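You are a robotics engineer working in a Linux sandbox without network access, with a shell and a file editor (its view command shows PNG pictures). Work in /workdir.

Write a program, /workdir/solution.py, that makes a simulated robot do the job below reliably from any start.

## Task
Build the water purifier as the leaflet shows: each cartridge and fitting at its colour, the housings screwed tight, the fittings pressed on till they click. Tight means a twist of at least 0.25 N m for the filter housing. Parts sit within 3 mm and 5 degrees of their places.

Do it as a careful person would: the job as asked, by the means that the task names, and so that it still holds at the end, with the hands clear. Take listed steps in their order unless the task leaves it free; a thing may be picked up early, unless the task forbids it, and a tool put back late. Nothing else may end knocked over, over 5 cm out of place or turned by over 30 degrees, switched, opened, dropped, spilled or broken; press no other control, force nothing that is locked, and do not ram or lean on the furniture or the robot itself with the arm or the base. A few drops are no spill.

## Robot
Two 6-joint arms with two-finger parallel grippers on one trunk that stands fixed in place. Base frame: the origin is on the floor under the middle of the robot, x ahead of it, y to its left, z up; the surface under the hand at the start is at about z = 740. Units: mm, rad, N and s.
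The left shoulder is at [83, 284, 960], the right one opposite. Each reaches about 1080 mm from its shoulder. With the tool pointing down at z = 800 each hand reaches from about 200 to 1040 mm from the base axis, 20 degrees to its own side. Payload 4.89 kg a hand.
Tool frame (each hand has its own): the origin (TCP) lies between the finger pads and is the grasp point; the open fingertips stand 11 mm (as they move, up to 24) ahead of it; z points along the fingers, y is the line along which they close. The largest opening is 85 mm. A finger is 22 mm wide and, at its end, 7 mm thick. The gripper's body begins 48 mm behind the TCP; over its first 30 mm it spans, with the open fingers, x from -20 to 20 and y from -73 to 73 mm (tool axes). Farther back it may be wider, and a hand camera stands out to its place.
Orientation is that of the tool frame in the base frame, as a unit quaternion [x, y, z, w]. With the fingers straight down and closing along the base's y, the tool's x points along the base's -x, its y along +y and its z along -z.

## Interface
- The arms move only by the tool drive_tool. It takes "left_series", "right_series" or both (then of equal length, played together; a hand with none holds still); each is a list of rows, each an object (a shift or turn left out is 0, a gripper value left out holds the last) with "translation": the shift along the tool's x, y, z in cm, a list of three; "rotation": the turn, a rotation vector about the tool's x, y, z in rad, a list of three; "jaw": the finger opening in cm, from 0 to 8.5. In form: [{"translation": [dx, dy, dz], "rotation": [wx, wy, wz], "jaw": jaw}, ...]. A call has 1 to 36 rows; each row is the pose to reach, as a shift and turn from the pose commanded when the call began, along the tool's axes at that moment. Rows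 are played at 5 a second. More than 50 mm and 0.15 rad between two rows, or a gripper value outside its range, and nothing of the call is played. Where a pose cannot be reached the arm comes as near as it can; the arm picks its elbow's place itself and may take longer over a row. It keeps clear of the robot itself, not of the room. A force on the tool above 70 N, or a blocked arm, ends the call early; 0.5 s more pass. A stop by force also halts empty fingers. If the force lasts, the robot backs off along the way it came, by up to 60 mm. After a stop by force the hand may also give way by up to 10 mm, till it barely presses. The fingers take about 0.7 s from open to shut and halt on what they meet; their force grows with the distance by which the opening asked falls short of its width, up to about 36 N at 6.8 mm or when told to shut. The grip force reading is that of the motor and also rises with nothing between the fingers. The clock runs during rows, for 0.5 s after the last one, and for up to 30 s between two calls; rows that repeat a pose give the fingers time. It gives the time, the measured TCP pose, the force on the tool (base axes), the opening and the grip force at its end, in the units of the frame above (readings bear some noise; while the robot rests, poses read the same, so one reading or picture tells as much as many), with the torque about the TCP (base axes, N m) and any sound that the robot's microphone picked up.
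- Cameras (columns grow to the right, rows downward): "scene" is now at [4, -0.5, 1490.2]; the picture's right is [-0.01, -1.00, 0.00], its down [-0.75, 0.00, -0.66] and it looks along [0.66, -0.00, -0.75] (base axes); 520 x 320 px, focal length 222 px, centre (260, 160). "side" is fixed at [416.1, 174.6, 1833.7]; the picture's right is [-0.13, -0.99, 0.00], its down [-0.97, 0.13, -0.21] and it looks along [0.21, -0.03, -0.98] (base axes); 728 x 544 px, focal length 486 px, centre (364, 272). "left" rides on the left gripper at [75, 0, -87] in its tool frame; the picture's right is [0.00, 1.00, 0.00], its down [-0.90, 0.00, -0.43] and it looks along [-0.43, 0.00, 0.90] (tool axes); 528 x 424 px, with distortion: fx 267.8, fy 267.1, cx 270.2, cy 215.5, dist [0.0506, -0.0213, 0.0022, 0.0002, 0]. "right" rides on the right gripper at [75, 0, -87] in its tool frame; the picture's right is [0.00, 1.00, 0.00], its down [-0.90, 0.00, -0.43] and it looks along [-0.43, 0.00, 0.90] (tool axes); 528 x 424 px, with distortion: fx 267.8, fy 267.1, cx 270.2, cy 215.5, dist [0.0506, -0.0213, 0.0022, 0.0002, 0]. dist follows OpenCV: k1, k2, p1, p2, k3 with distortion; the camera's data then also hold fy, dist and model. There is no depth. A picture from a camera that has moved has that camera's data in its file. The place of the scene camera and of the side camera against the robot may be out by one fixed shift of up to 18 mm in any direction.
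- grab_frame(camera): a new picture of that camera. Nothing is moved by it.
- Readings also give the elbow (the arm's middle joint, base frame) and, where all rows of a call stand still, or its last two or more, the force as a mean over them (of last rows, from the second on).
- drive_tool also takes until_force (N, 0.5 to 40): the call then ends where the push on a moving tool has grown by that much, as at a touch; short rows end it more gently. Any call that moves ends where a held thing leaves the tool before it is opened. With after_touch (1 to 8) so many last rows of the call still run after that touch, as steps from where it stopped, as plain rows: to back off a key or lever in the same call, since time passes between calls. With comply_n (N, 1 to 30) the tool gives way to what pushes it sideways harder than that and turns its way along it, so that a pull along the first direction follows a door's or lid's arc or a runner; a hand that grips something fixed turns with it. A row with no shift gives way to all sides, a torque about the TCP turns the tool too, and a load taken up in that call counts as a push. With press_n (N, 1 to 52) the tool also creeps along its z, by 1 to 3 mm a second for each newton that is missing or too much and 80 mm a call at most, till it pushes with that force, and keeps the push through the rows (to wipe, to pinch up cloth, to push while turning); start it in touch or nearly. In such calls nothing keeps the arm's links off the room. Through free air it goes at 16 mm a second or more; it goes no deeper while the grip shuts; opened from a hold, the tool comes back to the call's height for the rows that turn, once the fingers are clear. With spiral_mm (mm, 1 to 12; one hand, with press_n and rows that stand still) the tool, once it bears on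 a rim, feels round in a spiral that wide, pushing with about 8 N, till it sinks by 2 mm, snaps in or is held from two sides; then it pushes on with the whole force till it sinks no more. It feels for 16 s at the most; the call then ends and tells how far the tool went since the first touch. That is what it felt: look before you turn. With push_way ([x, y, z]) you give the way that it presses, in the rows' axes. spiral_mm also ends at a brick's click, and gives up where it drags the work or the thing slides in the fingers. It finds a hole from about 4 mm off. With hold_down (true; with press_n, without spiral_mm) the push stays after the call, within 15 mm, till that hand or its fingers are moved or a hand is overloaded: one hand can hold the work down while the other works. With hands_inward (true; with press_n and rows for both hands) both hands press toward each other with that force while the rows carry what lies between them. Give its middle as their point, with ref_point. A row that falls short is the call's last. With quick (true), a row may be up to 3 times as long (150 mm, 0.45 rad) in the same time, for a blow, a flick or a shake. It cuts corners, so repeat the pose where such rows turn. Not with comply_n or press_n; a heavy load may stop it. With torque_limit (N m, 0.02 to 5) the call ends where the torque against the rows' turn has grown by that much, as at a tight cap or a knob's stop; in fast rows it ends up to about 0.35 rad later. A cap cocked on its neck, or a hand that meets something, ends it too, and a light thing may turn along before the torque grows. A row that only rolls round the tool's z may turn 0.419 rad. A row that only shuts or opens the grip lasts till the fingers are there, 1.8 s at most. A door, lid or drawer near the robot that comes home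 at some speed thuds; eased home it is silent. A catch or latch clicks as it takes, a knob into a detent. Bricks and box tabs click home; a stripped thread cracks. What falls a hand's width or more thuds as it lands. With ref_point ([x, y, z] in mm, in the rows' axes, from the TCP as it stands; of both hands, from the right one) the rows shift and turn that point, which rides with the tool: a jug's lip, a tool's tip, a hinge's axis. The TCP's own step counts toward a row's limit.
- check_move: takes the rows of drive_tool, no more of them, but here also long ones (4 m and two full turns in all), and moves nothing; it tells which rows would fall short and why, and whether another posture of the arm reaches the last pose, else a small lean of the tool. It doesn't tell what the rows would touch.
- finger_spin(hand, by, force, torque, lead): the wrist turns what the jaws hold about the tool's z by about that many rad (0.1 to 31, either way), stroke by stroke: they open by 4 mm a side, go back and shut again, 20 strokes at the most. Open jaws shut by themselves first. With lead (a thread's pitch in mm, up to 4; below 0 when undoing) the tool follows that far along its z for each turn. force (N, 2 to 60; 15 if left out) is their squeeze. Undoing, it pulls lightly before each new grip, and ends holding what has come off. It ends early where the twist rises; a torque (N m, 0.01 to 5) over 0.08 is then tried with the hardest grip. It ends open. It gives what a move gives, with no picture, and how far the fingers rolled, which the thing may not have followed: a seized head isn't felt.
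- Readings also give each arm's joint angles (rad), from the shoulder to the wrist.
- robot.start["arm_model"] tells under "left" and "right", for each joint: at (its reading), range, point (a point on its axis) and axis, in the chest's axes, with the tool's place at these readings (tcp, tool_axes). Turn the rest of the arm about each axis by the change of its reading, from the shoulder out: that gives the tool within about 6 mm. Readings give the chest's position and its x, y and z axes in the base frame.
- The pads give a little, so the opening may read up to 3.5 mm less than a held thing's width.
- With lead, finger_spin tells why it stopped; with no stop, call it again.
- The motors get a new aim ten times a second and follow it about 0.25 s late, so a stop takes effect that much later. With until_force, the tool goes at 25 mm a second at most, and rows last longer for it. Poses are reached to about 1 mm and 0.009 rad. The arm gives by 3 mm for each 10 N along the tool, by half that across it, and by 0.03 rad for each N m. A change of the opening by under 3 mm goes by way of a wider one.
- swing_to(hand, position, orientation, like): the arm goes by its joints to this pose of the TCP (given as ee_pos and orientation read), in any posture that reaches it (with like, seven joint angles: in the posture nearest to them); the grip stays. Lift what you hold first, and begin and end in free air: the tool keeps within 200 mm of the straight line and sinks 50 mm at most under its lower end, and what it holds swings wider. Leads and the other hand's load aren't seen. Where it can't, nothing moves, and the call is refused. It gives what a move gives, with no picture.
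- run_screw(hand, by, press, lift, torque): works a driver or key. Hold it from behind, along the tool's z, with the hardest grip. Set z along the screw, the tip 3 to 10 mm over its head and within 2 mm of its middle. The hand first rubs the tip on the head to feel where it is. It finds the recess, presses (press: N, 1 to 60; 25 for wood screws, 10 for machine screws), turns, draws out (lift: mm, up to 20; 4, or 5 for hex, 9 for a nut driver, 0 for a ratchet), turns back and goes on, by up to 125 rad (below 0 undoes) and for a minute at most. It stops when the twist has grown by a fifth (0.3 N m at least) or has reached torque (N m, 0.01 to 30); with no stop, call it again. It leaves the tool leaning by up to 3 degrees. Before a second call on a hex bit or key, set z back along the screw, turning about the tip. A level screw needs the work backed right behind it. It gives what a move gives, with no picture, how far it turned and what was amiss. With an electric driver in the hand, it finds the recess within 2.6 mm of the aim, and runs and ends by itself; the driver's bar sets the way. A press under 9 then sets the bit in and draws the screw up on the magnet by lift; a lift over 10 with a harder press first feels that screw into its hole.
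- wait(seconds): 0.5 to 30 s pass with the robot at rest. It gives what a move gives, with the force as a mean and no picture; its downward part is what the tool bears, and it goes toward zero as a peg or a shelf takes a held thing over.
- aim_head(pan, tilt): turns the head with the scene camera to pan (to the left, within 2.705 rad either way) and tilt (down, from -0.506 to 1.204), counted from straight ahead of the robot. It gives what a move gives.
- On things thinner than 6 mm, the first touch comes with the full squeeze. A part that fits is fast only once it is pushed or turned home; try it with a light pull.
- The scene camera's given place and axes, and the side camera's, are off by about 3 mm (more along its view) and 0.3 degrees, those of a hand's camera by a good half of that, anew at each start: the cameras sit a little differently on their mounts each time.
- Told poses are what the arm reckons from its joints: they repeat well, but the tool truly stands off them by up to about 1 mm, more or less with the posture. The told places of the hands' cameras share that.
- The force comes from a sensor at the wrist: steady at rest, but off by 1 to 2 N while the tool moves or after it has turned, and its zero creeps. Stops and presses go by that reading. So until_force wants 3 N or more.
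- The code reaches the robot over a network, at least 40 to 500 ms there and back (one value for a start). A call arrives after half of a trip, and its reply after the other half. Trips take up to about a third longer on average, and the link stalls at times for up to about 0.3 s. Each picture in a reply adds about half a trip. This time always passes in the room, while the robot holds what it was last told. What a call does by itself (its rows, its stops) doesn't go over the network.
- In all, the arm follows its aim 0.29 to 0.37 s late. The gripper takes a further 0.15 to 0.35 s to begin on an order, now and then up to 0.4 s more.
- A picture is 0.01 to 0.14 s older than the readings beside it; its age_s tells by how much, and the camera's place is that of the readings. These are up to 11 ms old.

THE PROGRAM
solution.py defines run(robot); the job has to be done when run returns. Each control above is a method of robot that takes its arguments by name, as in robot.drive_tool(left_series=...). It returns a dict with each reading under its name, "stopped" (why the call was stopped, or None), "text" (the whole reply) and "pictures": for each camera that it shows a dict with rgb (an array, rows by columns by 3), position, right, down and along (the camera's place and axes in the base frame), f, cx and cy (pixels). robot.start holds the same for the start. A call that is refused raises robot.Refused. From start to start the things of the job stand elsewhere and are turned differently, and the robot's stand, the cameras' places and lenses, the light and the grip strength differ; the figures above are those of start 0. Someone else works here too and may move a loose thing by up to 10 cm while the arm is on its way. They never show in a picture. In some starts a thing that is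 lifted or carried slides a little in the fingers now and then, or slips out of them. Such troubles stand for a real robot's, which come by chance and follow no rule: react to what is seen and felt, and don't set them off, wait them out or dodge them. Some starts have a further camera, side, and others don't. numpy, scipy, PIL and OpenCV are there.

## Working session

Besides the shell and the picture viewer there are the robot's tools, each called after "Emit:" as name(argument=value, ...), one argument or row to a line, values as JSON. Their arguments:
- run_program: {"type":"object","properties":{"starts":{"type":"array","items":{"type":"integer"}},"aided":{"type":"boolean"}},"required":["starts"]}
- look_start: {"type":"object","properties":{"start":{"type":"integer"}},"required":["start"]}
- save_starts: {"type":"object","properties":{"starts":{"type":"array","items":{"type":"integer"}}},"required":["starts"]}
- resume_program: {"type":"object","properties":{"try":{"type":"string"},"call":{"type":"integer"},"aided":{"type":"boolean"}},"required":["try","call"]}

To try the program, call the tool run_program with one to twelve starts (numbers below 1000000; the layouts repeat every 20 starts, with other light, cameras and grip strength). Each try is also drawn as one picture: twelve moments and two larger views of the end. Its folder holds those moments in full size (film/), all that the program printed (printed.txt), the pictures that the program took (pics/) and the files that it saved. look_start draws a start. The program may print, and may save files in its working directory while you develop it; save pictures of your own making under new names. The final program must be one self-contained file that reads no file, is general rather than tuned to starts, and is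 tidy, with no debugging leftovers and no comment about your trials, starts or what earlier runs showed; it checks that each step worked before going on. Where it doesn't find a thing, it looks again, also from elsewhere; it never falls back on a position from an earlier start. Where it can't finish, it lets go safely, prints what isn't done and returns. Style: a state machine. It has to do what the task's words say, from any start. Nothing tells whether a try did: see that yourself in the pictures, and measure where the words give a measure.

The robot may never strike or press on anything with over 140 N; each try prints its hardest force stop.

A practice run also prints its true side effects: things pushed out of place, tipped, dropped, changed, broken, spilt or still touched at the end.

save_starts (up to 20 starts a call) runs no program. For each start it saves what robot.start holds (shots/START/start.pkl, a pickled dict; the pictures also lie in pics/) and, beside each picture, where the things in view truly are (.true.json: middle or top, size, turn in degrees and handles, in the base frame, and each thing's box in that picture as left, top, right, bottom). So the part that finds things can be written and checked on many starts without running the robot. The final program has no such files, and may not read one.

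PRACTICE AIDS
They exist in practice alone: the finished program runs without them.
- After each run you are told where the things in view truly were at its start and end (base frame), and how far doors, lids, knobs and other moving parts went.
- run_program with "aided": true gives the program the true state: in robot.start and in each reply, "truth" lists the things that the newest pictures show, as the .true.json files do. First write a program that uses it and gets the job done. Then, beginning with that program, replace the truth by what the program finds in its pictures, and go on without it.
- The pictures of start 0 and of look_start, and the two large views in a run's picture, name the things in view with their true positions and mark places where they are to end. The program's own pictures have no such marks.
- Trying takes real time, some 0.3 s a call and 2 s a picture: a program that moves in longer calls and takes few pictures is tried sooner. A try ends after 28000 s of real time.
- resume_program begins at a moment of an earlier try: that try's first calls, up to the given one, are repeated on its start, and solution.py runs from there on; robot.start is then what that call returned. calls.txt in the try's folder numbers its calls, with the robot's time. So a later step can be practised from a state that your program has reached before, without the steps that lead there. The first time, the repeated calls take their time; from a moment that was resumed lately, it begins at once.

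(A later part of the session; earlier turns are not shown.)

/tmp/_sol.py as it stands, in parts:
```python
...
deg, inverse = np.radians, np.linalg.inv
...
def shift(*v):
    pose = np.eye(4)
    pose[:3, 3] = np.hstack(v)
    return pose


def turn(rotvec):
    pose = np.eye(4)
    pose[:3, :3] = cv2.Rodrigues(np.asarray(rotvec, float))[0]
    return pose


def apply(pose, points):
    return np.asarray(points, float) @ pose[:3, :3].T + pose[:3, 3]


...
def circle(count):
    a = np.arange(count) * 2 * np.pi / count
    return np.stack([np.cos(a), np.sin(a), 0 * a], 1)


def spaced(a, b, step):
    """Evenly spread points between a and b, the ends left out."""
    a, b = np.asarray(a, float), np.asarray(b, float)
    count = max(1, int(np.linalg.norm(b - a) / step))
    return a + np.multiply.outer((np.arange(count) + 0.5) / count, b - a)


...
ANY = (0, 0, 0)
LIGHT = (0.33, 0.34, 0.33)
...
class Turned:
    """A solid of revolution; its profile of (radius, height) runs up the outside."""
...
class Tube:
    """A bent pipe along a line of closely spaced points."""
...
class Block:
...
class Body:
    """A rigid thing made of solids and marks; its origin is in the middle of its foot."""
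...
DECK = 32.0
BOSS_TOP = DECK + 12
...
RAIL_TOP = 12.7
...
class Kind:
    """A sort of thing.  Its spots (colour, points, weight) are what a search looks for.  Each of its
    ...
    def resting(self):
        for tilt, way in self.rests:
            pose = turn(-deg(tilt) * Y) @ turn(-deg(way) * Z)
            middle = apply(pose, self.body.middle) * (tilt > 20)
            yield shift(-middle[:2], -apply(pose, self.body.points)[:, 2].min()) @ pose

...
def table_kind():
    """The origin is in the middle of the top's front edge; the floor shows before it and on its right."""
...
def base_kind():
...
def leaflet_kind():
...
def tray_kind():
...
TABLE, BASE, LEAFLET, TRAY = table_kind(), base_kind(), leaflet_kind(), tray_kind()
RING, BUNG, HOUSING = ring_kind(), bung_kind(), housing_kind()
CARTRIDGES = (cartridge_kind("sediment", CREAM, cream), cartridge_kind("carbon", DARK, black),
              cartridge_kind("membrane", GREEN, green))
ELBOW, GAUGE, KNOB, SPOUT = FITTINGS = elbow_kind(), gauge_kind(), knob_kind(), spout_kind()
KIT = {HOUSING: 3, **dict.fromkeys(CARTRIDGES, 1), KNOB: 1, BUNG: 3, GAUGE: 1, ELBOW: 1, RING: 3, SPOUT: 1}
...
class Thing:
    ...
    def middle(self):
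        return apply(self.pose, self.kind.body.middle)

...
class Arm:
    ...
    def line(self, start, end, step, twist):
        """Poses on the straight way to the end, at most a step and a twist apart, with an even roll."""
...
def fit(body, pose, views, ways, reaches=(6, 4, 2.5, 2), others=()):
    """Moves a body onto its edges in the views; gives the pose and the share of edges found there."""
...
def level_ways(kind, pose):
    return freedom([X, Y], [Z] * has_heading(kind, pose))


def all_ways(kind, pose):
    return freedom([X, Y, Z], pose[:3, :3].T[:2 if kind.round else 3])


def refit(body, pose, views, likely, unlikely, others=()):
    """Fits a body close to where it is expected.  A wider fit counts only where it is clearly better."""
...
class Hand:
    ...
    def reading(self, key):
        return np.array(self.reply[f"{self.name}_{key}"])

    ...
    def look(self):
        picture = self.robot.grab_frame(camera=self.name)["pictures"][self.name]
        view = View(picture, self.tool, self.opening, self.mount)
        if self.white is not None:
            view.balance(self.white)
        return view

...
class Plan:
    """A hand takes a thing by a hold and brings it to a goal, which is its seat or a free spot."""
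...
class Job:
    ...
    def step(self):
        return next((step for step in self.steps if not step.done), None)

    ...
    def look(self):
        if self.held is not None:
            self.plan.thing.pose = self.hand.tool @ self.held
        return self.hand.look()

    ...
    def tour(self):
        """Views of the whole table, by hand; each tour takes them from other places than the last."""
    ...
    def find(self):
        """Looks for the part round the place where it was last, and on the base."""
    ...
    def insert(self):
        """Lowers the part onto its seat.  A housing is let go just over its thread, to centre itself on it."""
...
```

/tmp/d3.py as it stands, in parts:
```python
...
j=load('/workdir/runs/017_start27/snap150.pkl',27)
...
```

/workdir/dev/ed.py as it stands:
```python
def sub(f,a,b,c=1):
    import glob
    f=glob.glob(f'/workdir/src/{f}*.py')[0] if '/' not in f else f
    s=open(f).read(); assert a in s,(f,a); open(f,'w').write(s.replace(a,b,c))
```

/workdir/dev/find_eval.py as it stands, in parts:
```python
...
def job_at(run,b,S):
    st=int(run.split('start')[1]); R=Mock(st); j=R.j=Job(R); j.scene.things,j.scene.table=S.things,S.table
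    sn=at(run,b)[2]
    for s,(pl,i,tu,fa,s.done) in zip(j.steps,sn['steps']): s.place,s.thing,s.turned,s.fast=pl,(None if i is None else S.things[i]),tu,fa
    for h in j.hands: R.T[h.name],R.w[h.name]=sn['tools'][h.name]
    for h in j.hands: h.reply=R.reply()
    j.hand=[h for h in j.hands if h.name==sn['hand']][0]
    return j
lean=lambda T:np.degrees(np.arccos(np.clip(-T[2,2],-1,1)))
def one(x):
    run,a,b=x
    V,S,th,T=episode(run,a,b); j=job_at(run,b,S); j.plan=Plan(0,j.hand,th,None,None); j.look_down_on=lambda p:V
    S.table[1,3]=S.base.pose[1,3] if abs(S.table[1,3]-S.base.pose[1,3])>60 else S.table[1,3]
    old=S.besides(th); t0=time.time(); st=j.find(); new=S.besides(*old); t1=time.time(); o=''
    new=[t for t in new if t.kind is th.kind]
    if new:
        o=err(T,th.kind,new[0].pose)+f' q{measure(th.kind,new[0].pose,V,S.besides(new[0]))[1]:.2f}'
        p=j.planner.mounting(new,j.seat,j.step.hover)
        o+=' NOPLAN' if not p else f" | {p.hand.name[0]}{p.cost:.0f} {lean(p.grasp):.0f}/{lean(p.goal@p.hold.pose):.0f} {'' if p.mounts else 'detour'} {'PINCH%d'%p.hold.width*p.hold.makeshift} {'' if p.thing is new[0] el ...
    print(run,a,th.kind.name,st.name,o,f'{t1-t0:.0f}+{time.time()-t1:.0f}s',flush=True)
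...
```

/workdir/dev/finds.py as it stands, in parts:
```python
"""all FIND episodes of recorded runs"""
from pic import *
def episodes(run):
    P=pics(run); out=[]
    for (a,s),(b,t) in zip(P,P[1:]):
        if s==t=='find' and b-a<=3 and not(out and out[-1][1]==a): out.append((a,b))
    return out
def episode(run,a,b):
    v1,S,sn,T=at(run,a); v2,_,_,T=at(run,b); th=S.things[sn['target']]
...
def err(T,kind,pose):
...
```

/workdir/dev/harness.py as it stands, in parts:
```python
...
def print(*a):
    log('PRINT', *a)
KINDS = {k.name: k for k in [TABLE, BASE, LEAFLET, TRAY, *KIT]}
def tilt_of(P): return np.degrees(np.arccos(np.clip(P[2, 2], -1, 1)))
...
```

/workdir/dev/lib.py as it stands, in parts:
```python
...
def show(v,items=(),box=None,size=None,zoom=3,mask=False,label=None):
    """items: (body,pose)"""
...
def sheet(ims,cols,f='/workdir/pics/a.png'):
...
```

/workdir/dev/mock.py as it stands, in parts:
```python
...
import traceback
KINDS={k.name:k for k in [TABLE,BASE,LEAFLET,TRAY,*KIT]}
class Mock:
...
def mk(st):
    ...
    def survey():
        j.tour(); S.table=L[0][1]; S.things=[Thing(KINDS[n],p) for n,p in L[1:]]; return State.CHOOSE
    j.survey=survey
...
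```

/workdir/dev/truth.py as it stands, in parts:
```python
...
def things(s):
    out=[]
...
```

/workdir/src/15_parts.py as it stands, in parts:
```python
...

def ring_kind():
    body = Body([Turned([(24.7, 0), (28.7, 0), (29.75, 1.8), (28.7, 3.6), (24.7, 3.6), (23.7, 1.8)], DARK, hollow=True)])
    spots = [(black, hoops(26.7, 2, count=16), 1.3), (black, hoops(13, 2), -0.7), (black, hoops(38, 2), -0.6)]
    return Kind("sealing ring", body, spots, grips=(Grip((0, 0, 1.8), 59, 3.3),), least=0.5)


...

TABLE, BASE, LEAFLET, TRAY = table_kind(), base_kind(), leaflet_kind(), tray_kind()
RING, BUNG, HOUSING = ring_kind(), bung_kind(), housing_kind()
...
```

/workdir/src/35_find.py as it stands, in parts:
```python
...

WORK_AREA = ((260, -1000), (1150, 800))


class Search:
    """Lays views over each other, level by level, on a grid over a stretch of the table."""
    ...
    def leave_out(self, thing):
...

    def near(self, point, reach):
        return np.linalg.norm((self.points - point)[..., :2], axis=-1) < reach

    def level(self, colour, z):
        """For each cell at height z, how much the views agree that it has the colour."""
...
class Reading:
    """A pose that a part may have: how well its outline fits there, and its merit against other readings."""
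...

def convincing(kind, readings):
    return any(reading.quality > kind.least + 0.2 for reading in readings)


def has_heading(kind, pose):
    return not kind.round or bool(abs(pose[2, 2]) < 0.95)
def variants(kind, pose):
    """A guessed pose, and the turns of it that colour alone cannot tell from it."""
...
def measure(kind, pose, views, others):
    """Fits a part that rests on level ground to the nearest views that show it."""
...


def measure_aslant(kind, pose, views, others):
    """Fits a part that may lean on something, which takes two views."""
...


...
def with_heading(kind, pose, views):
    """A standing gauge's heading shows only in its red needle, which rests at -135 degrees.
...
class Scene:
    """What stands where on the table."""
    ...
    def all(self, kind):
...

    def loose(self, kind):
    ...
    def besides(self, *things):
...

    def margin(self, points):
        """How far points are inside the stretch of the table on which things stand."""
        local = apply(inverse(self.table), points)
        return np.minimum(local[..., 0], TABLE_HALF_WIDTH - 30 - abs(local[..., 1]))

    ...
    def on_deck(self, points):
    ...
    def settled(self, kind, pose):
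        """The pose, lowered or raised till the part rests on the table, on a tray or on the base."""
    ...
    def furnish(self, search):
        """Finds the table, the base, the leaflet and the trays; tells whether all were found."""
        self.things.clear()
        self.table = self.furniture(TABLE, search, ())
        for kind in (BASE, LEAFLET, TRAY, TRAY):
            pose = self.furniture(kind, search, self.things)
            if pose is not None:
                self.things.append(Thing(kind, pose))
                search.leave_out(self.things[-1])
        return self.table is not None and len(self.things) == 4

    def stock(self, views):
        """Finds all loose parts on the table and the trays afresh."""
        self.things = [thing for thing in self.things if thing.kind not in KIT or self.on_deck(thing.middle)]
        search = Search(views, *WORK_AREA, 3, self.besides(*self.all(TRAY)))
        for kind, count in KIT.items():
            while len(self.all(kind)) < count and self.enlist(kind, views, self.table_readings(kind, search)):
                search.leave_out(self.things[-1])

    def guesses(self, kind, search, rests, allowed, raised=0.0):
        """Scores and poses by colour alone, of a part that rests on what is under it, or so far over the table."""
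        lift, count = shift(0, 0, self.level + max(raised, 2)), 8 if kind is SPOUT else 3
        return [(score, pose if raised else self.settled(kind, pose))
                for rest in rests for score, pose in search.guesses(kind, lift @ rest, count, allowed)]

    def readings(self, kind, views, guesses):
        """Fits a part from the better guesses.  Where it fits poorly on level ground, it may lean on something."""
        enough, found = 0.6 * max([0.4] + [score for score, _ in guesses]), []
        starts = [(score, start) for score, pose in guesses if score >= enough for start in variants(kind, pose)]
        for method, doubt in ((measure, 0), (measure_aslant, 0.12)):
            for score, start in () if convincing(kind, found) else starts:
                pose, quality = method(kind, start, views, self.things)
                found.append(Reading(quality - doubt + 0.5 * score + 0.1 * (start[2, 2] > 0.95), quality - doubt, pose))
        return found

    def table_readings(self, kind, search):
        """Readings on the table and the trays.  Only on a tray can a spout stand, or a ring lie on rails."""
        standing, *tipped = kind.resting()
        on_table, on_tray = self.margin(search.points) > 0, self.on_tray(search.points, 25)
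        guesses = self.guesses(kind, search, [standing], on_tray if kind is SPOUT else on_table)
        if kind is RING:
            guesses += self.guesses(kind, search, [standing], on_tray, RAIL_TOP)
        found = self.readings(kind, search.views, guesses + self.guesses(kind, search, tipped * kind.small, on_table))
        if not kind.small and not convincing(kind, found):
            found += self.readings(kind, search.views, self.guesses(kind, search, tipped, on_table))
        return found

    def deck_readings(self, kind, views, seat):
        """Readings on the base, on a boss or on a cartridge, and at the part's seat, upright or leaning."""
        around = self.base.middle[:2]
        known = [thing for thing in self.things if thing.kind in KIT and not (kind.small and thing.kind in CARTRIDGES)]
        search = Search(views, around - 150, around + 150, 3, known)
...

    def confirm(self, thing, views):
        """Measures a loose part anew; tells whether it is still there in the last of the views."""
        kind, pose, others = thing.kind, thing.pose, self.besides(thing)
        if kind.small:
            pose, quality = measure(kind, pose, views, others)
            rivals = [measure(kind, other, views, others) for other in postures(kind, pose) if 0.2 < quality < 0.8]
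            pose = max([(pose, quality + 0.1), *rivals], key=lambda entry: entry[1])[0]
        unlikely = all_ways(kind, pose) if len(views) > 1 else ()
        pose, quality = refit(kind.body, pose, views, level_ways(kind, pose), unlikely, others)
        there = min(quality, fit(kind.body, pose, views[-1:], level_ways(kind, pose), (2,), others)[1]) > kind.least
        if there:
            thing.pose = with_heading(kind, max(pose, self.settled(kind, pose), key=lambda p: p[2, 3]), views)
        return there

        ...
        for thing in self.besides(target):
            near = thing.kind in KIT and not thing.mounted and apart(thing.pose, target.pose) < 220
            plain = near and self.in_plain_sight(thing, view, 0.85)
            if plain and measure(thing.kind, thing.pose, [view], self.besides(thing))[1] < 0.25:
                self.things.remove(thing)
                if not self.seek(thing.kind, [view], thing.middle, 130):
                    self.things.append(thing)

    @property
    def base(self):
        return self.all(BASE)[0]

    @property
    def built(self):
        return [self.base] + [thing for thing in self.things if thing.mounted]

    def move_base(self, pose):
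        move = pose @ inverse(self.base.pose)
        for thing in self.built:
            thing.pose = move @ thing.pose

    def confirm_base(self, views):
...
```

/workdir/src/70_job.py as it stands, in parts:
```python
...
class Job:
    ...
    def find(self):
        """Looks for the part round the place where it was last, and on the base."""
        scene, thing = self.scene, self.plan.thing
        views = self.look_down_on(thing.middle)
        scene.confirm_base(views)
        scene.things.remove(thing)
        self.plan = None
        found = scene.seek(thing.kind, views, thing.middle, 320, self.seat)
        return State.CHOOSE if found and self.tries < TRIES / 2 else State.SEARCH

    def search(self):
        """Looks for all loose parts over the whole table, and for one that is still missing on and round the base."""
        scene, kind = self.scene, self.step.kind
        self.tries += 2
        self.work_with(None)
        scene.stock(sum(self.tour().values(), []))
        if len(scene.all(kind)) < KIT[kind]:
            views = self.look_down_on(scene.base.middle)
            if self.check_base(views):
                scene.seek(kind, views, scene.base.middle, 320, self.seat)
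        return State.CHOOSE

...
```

View /workdir/pics/a.png

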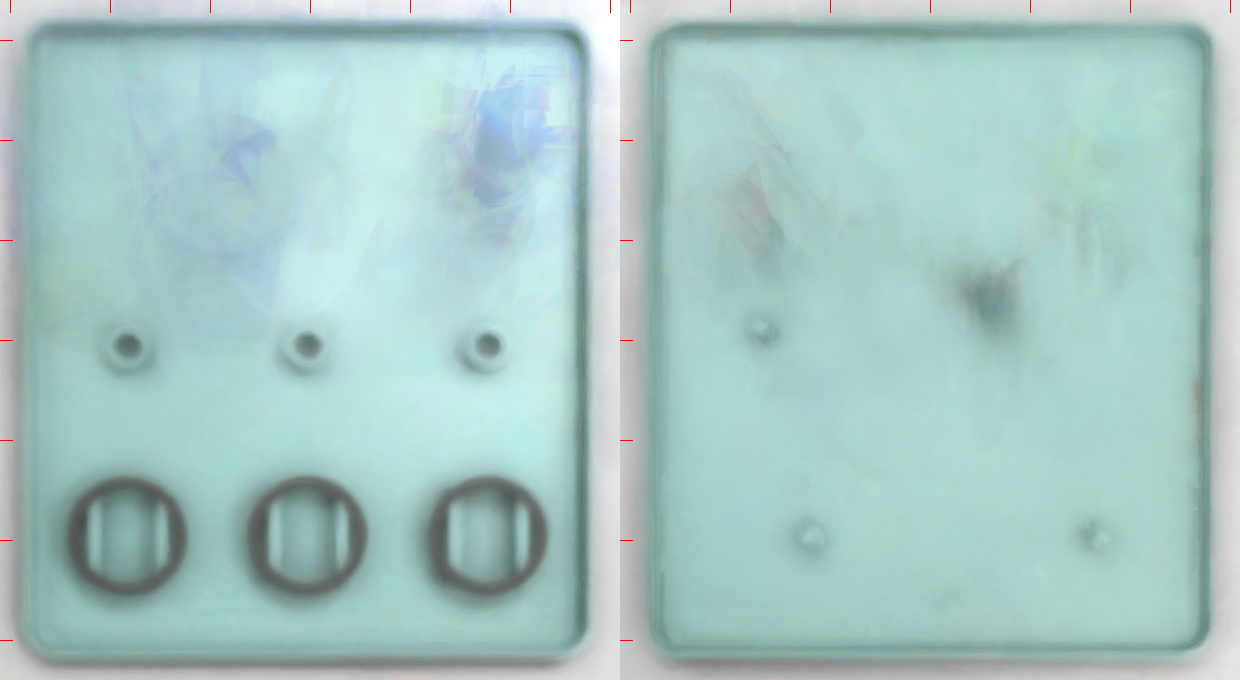

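```bash
cd /workdir/dev; export OMP_NUM_THREADS=1; python - <<'E'
from ed import sub
sub('15','''def ring_kind():''','''def rack_kinds():
    """What stands up from the trays' floors: pegs on the right one, rails and cups on the left one."""
    def stub(radius, x, y):
        return Turned([(radius, 0), (radius, RAIL_TOP)], None, shift(x, y, 0))

    pegs = [stub(3, *place) for place in ((5, 84), (20, -30), (-98, 59), (-98, -82))]
    cups = [stub(9.5, -3, y) for y in (-89, 1, 91)]
    rails = [Block((-121, y + side - 2.5, 0), (-77, y + side + 2.5, RAIL_TOP - 1))
             for y in (-89, 1, 91) for side in (-16.5, 16.5)]
    return Kind("pegs", Body(pegs), []), Kind("rails and cups", Body(rails + cups), [])


def ring_kind():''')
sub('15','TABLE, BASE, LEAFLET, TRAY = table_kind(), base_kind(), leaflet_kind(), tray_kind()','TABLE, BASE, LEAFLET, TRAY, RACKS = table_kind(), base_kind(), leaflet_kind(), tray_kind(), rack_kinds()')
sub('35','''        return self.table is not None and len(self.things) == 4''','''        trays = sorted(self.all(TRAY), key=lambda tray: tray.middle[1])
        self.things += [Thing(rack, tray.pose) for rack, tray in zip(RACKS, trays)]
        return self.table is not None and len(self.things) == 6''')
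sub('35','''    def margin(self, points):''','''    @property
    def masking(self):
        """The things on which no part is looked for."""
        return [thing for thing in self.things if thing.kind not in (TRAY, *RACKS)]

    def margin(self, points):''')
sub('35','self.besides(*self.all(TRAY))','self.masking',2)
f='/workdir/src/35_find.py'; s=open(f).read()
a=s.index('    def stock(self, views):'); b=s.index('    def confirm(self, thing, views):')
s=s[:a]+'''    def stock(self, views):
        """Finds all loose parts on the table and the trays afresh."""
        self.things = [thing for thing in self.things if thing.kind not in KIT or self.on_deck(thing.middle)]
        search = Search(views, *WORK_AREA, 3, self.masking)
        for kind, count in KIT.items():
            for _ in range(count - len(self.all(kind))):
                if self.enlist(kind, views, self.table_readings(kind, search, kind.least + 0.1)):
                    search.leave_out(self.things[-1])

    def guesses(self, kind, search, rests, allowed, raised=0.0):
        """Scores and poses by colour alone, of a part that rests on what is under it, or so far over the table."""
        lift, count = shift(0, 0, self.level + max(raised, 2)), 8 if kind is SPOUT else 2 if raised else 3
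        return [(score, pose if raised else self.settled(kind, pose))
                for rest in rests for score, pose in search.guesses(kind, lift @ rest, count, allowed)]

    def readings(self, kind, views, guesses, good):
        """Fits a part from the better guesses.  Where no fit on level ground is good, it may lean on something."""
        enough, found = 0.6 * max([0.5] + [score for score, _ in guesses]), []
        starts = [(score, start) for score, pose in guesses if score >= enough for start in variants(kind, pose)]
        for score, start in starts:
            pose, quality = measure(kind, start, views, self.things)
            found.append(Reading(quality + 0.5 * score, quality, pose))
        ranked = sorted(zip(found, starts), key=lambda entry: -entry[0].merit)
        for _, (score, start) in ranked[:8] if all(reading.quality < good for reading in found) else ():
            pose, quality = measure_aslant(kind, shift(0, 0, 6) @ start, views, self.things)
            found.append(Reading(quality - 0.12 + 0.5 * score, quality - 0.12, pose))
        return found

    def table_readings(self, kind, search, good):
        """Readings on the table and the trays, where most parts stand.
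        Only on a tray can a spout stand, or a ring lie on rails."""
        standing, *tipped = kind.resting()
        on_table, on_tray = self.margin(search.points) > 0, self.on_tray(search.points, 25)
        guesses = self.guesses(kind, search, [standing], on_tray if kind is SPOUT else on_table)
        if kind is RING:
            guesses += self.guesses(kind, search, [standing], on_tray, RAIL_TOP)
        found = self.readings(kind, search.views, guesses, good)
        if kind.small or all(reading.quality < good for reading in found):
            lying = self.readings(kind, search.views, self.guesses(kind, search, tipped, on_table), good)
            found += [replace(reading, merit=reading.merit - 0.1 * kind.small) for reading in lying]
        return found

    def deck_readings(self, kind, views):
        """Readings on the base, on a boss or on a cartridge.  A spout finds no rest there."""
        around = self.base.middle[:2]
        known = [thing for thing in self.things if thing.kind in KIT and not (kind.small and thing.kind in CARTRIDGES)]
        search = Search(views, around - 150, around + 150, 3, known)
        heights = () if kind is SPOUT else (DECK, BOSS_TOP, BOSS_TOP + CARTRIDGES[0].body.height)
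        guesses = [self.guesses(kind, search, kind.resting(), self.on_deck(search.points), height) for height in heights]
        return self.readings(kind, views, sum(guesses, []), GOOD)

    def seat_readings(self, kind, views, seat):
        """Readings at a part's seat, upright or leaning."""
        return self.readings(kind, views, [(0.6, seat @ turn(lean)) for lean in (0 * Z, *deg(8) * circle(6))], GOOD)

    def enlist(self, kind, views, readings):
        """Adds a part by the best of the readings that are good enough; tells whether there was one."""
        fair = [reading for reading in readings if reading.quality > kind.least]
        if fair:
            self.things.append(Thing(kind, with_heading(kind, max(fair, key=lambda reading: reading.merit).pose, views)))
        return bool(fair)

    def seek(self, kind, views, around, reach, seat=None):
        """Looks for a part round a point, on the base, and at a seat if one is given; tells whether it was found."""
        search = Search(views, around[:2] - reach, around[:2] + reach, 3, self.masking)
        found = self.table_readings(kind, search, GOOD)
        if all(reading.quality < GOOD for reading in found) and self.on_deck(search.points).any():
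            found += self.deck_readings(kind, views) + ([] if seat is None else self.seat_readings(kind, views, seat))
        return self.enlist(kind, views, found)

'''+s[b:]
open(f,'w').write(s)
sub('35','''def convincing(kind, readings):
    return any(reading.quality > kind.least + 0.2 for reading in readings)


''','')
sub('35','''    def near(self, point, reach):
        return np.linalg.norm((self.points - point)[..., :2], axis=-1) < reach

''','')
sub('35','WORK_AREA = ((260, -1000), (1150, 800))\n','WORK_AREA = ((260, -1000), (1150, 800))\nGOOD = 0.8\n')
sub('70','''        found = scene.seek(thing.kind, views, thing.middle, 320, self.seat)
''','''        maybe_seated = thing.kind is self.step.kind and np.linalg.norm((thing.pose - self.seat)[:2, 3]) < 30
        found = scene.seek(thing.kind, views, thing.middle, 320, self.seat if maybe_seated else None)
''')
sub('70','''        scene.stock(sum(self.tour().values(), []))
        if len''','''        scene.things = scene.besides(*scene.loose(kind))
        scene.stock(sum(self.tour().values(), []))
        if len''')
for f in ('harness','pic','mock'):
    s=open(f+'.py').read().replace('TRAY, *KIT','TRAY, *RACKS, *KIT').replace('TRAY,*KIT','TRAY,*RACKS,*KIT'); open(f+'.py','w').write(s)
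sub('/workdir/dev/mock.py','for n,p in L[1:]]; return','for n,p in L[1:]]; S.things+=[Thing(r,t.pose) for r,t in zip(RACKS,sorted(S.all(TRAY),key=lambda t:t.middle[1]))]; return')
sub('/workdir/dev/find_eval.py','def one(x):','''_en=Scene.enlist
def enlist(s,k,v,R):
    if os.environ.get('V'):
        for r in sorted(R,key=lambda r:-r.merit)[:6]: print('     ',f'm{r.merit:.2f} q{r.quality:.2f} sc{2*(r.merit-r.quality):.2f}',err(None,k,r.pose))
    return _en(s,k,v,R)
Scene.enlist=enlist
def one(x):''')
E
V=1 python find_eval.py 019_start44:166 020_start61:468:505:555:561 020_start65:454 020_start69:313
```

```text
      m0.93 q0.50 sc0.86 [ 564. -155.  751.] t90
      m0.80 q0.37 sc0.86 [ 566. -156.  747.] t80
      m0.56 q0.27 sc0.59 [ 550. -165.  751.] t90
      m0.53 q0.29 sc0.47 [ 610. -140.  808.] t4
      m0.45 q0.15 sc0.59 [ 550. -165.  749.] t88
      m0.43 q0.19 sc0.47 [ 610. -140.  794.] t6
020_start61 468 spout CHOOSE [ 564. -155.  751.] t90 q0.50 | r11 30/60    3+0s
      m1.19 q0.79 sc0.81 [630.  65. 883.] t63
      m1.17 q0.76 sc0.81 [630.  65. 884.] t56
      m1.05 q0.75 sc0.60 [628.  64. 874.] t8
      m1.04 q0.64 sc0.81 [629.  64. 885.] t180
      m1.01 q0.71 sc0.60 [628.  64. 874.] t8
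      m1.01 q0.60 sc0.81 [629.  65. 885.] t171
019_start44 166 top bung CHOOSE [630.  65. 883.] e0 t63/64 q0.91 | l13 43/20    3+5s
      m0.67 q0.45 sc0.43 [667. 207. 751.] t90
      m0.56 q0.40 sc0.31 [643. 152. 779.] t90
      m0.56 q0.39 sc0.33 [656. 207. 751.] t90
      m0.53 q0.32 sc0.42 [598. 237. 808.] t4
      m0.49 q0.22 sc0.53 [497. 386. 808.] t4
      m0.47 q0.32 sc0.31 [646. 148. 781.] t93
020_start61 505 spout CHOOSE [667. 207. 751.] t90 q0.46 | l13 0/0 detour PINCH11  4+3s
      m0.67 q0.46 sc0.42 [660. 207. 751.] t90
      m0.58 q0.41 sc0.33 [647. 207. 751.] t90
      m0.52 q0.32 sc0.39 [600. 236. 808.] t4
      m0.50 q0.23 sc0.54 [492. 355. 808.] t4
      m0.50 q0.28 sc0.43 [546. 431. 808.] t4
      m0.47 q0.20 sc0.54 [495. 347. 800.] t6
020_start61 555 spout CHOOSE [660. 207. 751.] t90 q0.46 | l13 0/0 detour PINCH11  3+3s
      m0.65 q0.43 sc0.44 [670. 207. 751.] t90
      m0.63 q0.46 sc0.33 [644. 152. 779.] t90
      m0.59 q0.43 sc0.33 [646. 207. 751.] t90
      m0.54 q0.27 sc0.54 [493. 385. 808.] t4
      m0.51 q0.34 sc0.33 [646. 149. 782.] t94
      m0.48 q0.26 sc0.43 [592. 238. 808.] t4
020_start61 561 spout CHOOSE [670. 207. 751.] t90 q0.44 | l13 0/0 detour PINCH10  3+3s
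      m0.86 q0.43 sc0.85 [553. 140. 773.] t90
      m0.82 q0.40 sc0.85 [552. 139. 777.] t88
      m0.81 q0.39 sc0.85 [555. 140. 773.] t90
      m0.70 q0.27 sc0.85 [556. 142. 771.] t91
      m0.40 q0.11 sc0.59 [527. 137. 802.] t0
      m0.38 q0.06 sc0.63 [572. 136. 802.] t0
020_start69 313 filter housing CHOOSE [553. 140. 773.] e7 t90/88 q0.44 | l8 45/45    3+0s
      m0.78 q0.51 sc0.54 [ 647. -184.  751.] t90
      m0.75 q0.47 sc0.54 [ 646. -181.  756.] t80
      m0.70 q0.40 sc0.60 [ 657. -102.  839.] t8
      m0.63 q0.33 sc0.60 [ 657. -112.  835.] t8
      m0.63 q0.33 sc0.60 [ 658. -103.  827.] t17
      m0.62 q0.32 sc0.60 [ 666. -123.  833.] t8
020_start65 454 spout CHOOSE [ 647. -184.  751.] t90 q0.52 | l11 0/0 detour PINCH9  4+3s
```

```bash
cd /workdir/dev; export OMP_NUM_THREADS=1; cat > /tmp/a.py <<'E'
import sys; sys.path.insert(0,'/workdir/dev')
from find_eval import *
ims=[]
for run,a in (('020_start61',468),('020_start65',454),('020_start69',313)):
    b=dict(episodes(run))[a]
    V,S,th,T=episode(run,a,b); j=job_at(run,b,S); j.plan=Plan(0,j.hand,th,None,None); j.look_down_on=lambda p:V
    old=S.besides(th); j.find(); t=S.besides(*old)[0]; k=t.kind
    ims+=[show(v,[(k.body,t.pose)],size=500) for v in V]
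sheet(ims[::2]+ims[1::2],3)
E
python /tmp/a.py
```

```text
(no output)
```

View /workdir/pics/a.png

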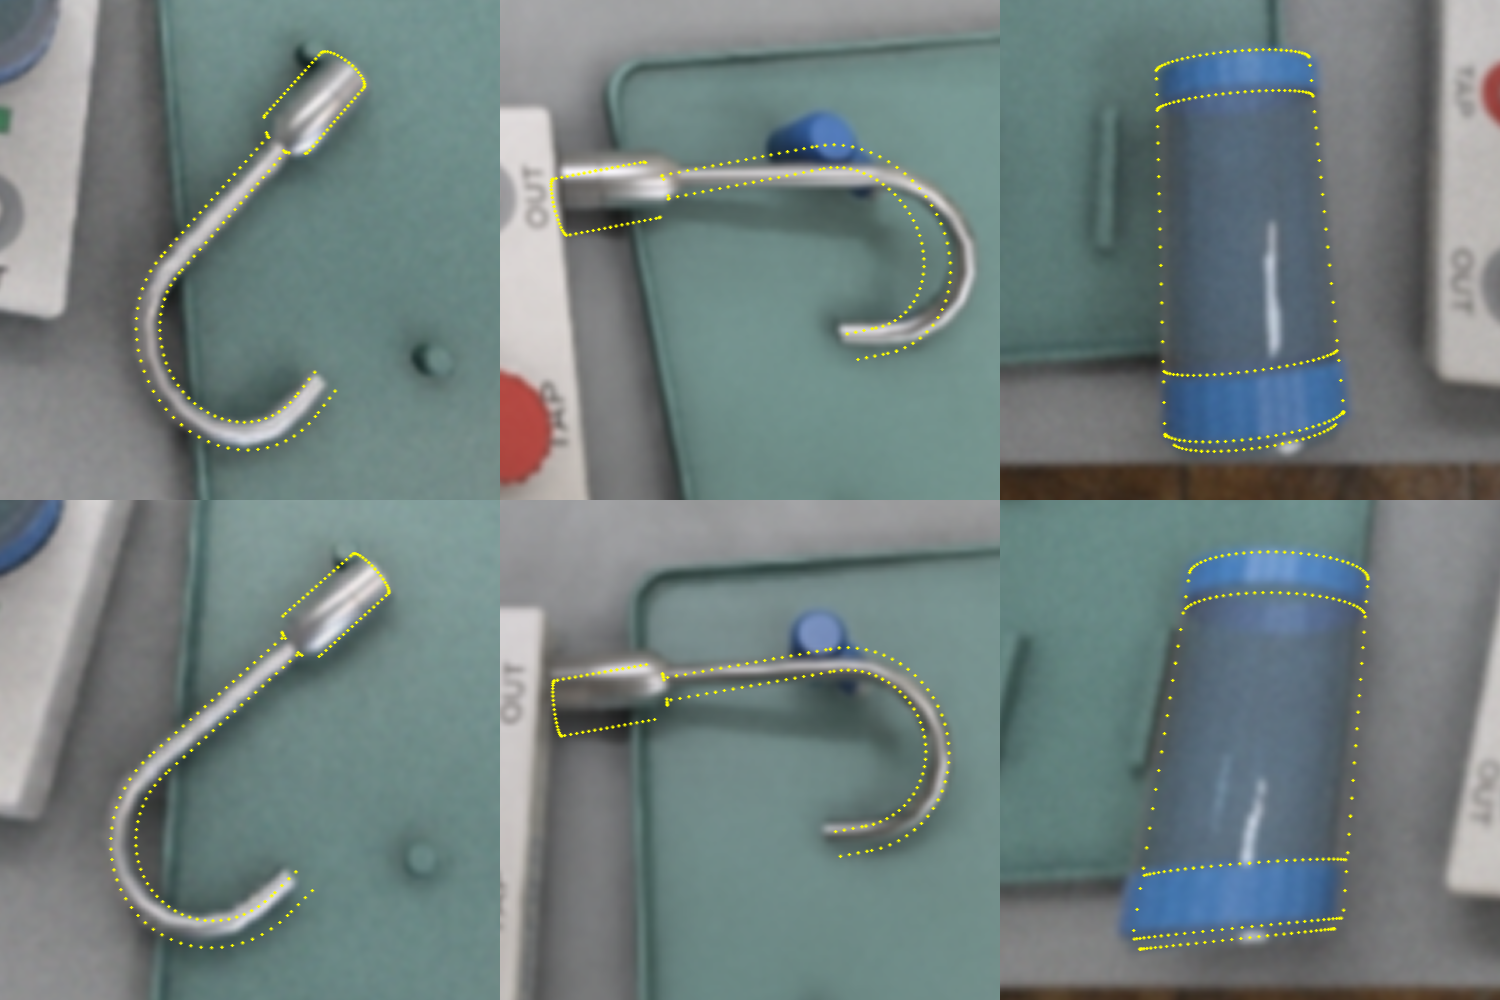

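```bash
cd /workdir/dev; export OMP_NUM_THREADS=1; python - <<'E'
from ed import sub
sub('10','''    tint = ANY

    def __init__(self, line, radius):
        self.line, self.radius, self.core = line, radius, line[3::6]''','''
    def __init__(self, line, radius, tint):
        self.line, self.radius, self.tint, self.core = line, radius, tint, line[3::6]''')
sub('10','self.tangents, s * out, ANY)','self.tangents, s * out, self.tint)')
sub('15','Tube(line, 3.9)','Tube(line, 3.9, ANY)')
sub('15','''    lying_spots: list = None

    def spots_at(self, pose):
        spots = self.lying_spots if self.lying_spots and pose[2, 2] < 0.5 else self.spots
        return [(colour, apply(pose, points), weight) for colour, points, weight in spots]
''','''    lying: "Kind" = None

    def seen_at(self, pose):
        return self.lying if self.lying and pose[2, 2] < 0.7 else self
''')
sub('15','''`sweep` bounds the headings that are searched."""''','''`sweep` bounds the headings that are searched.
    A thing that looks quite different once it has fallen over has a second kind for that look."""''')
sub('15','''    return Kind("spout", body, spots, rests, grips, least=0.4, round=False, keyed=True, lying_spots=[(glint, along, 1)])''',
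'''    streak = Kind("glint", Body([Tube(line, 2.2, LIGHT), Tube(spaced(0 * Z, 33 * Z, 3), 4.5, LIGHT)]), [(glint, along, 1)])
    return Kind("spout", body, spots, rests, grips, least=0.4, round=False, keyed=True, lying=streak)''')
sub('35','''        for colour, points, weight in kind.spots_at(pose):
            for point in points:''','''        for colour, points, weight in kind.seen_at(pose).spots:
            for point in apply(pose, points):''')
sub('35','''np.linalg.norm(points[:, :2], axis=1).max() for _, points, _ in kind.spots_at(rest))''','''np.linalg.norm(apply(rest, points)[:, :2], axis=1).max() for _, points, _ in kind.spots)''')
sub('35','return fit(kind.body, pose, views, level_ways(kind, pose), (5, 3, 2)','return fit(kind.seen_at(pose).body, pose, views, level_ways(kind, pose), (5, 3, 2)')
sub('35','return fit(kind.body, pose, views, all_ways(kind, pose), reaches','return fit(kind.seen_at(pose).body, pose, views, all_ways(kind, pose), reaches')
sub('35','''        unlikely = all_ways(kind, pose) if len(views) > 1 else ()
        pose, quality = refit(kind.body, pose, views, level_ways(kind, pose), unlikely, others)
        there = min(quality, fit(kind.body,''','''        body, unlikely = kind.seen_at(pose).body, all_ways(kind, pose) if len(views) > 1 else ()
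        pose, quality = refit(body, pose, views, level_ways(kind, pose), unlikely, others)
        there = min(quality, fit(body,''')
E
V=1 python find_eval.py  020_start61:468:505:555:561 020_start65:454; python /tmp/a.py
```

```text
      m1.09 q0.66 sc0.86 [ 564. -156.  752.] t90
      m1.09 q0.66 sc0.86 [ 564. -156.  751.] t90
      m0.66 q0.37 sc0.59 [ 554. -162.  751.] t90
      m0.64 q0.34 sc0.59 [ 556. -162.  765.] t94
      m0.53 q0.29 sc0.47 [ 610. -140.  808.] t4
      m0.43 q0.19 sc0.47 [ 610. -140.  794.] t6
020_start61 468 spout CHOOSE [ 564. -156.  752.] t90 q0.78 | l8 46/45    4+0s
      m0.62 q0.40 sc0.43 [661. 209. 751.] t90
      m0.55 q0.33 sc0.43 [656. 206. 749.] t94
      m0.53 q0.32 sc0.42 [598. 237. 808.] t4
      m0.50 q0.34 sc0.33 [663. 209. 751.] t90
      m0.49 q0.22 sc0.53 [497. 386. 808.] t4
      m0.48 q0.32 sc0.31 [647. 148. 782.] t94
020_start61 505 spout CHOOSE [661. 209. 751.] t90 q0.39 | l13 0/0 detour PINCH11  4+3s
      m0.60 q0.39 sc0.42 [657. 209. 751.] t90
      m0.52 q0.36 sc0.33 [655. 209. 751.] t90
      m0.52 q0.32 sc0.39 [600. 236. 808.] t4
      m0.50 q0.23 sc0.54 [492. 355. 808.] t4
      m0.50 q0.28 sc0.42 [651. 205. 746.] t91
      m0.50 q0.28 sc0.43 [546. 431. 808.] t4
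020_start61 555 spout SEARCH  4+0s
      m0.60 q0.38 sc0.44 [669. 209. 751.] t90
      m0.56 q0.34 sc0.44 [659. 206. 749.] t91
      m0.54 q0.27 sc0.54 [493. 385. 808.] t4
      m0.51 q0.35 sc0.33 [652. 209. 751.] t90
      m0.51 q0.34 sc0.33 [645. 148. 783.] t93
      m0.48 q0.26 sc0.43 [592. 238. 808.] t4
020_start61 561 spout SEARCH  4+0s
      m0.85 q0.58 sc0.54 [ 649. -184.  757.] t75
      m0.77 q0.50 sc0.54 [ 648. -185.  751.] t90
      m0.70 q0.40 sc0.60 [ 657. -102.  839.] t8
      m0.63 q0.33 sc0.60 [ 657. -112.  835.] t8
      m0.63 q0.33 sc0.60 [ 658. -103.  827.] t17
      m0.62 q0.32 sc0.60 [ 666. -123.  833.] t8
020_start65 454 spout CHOOSE [ 649. -184.  757.] t75 q0.69 | l11 0/0 detour PINCH7  5+4s
```

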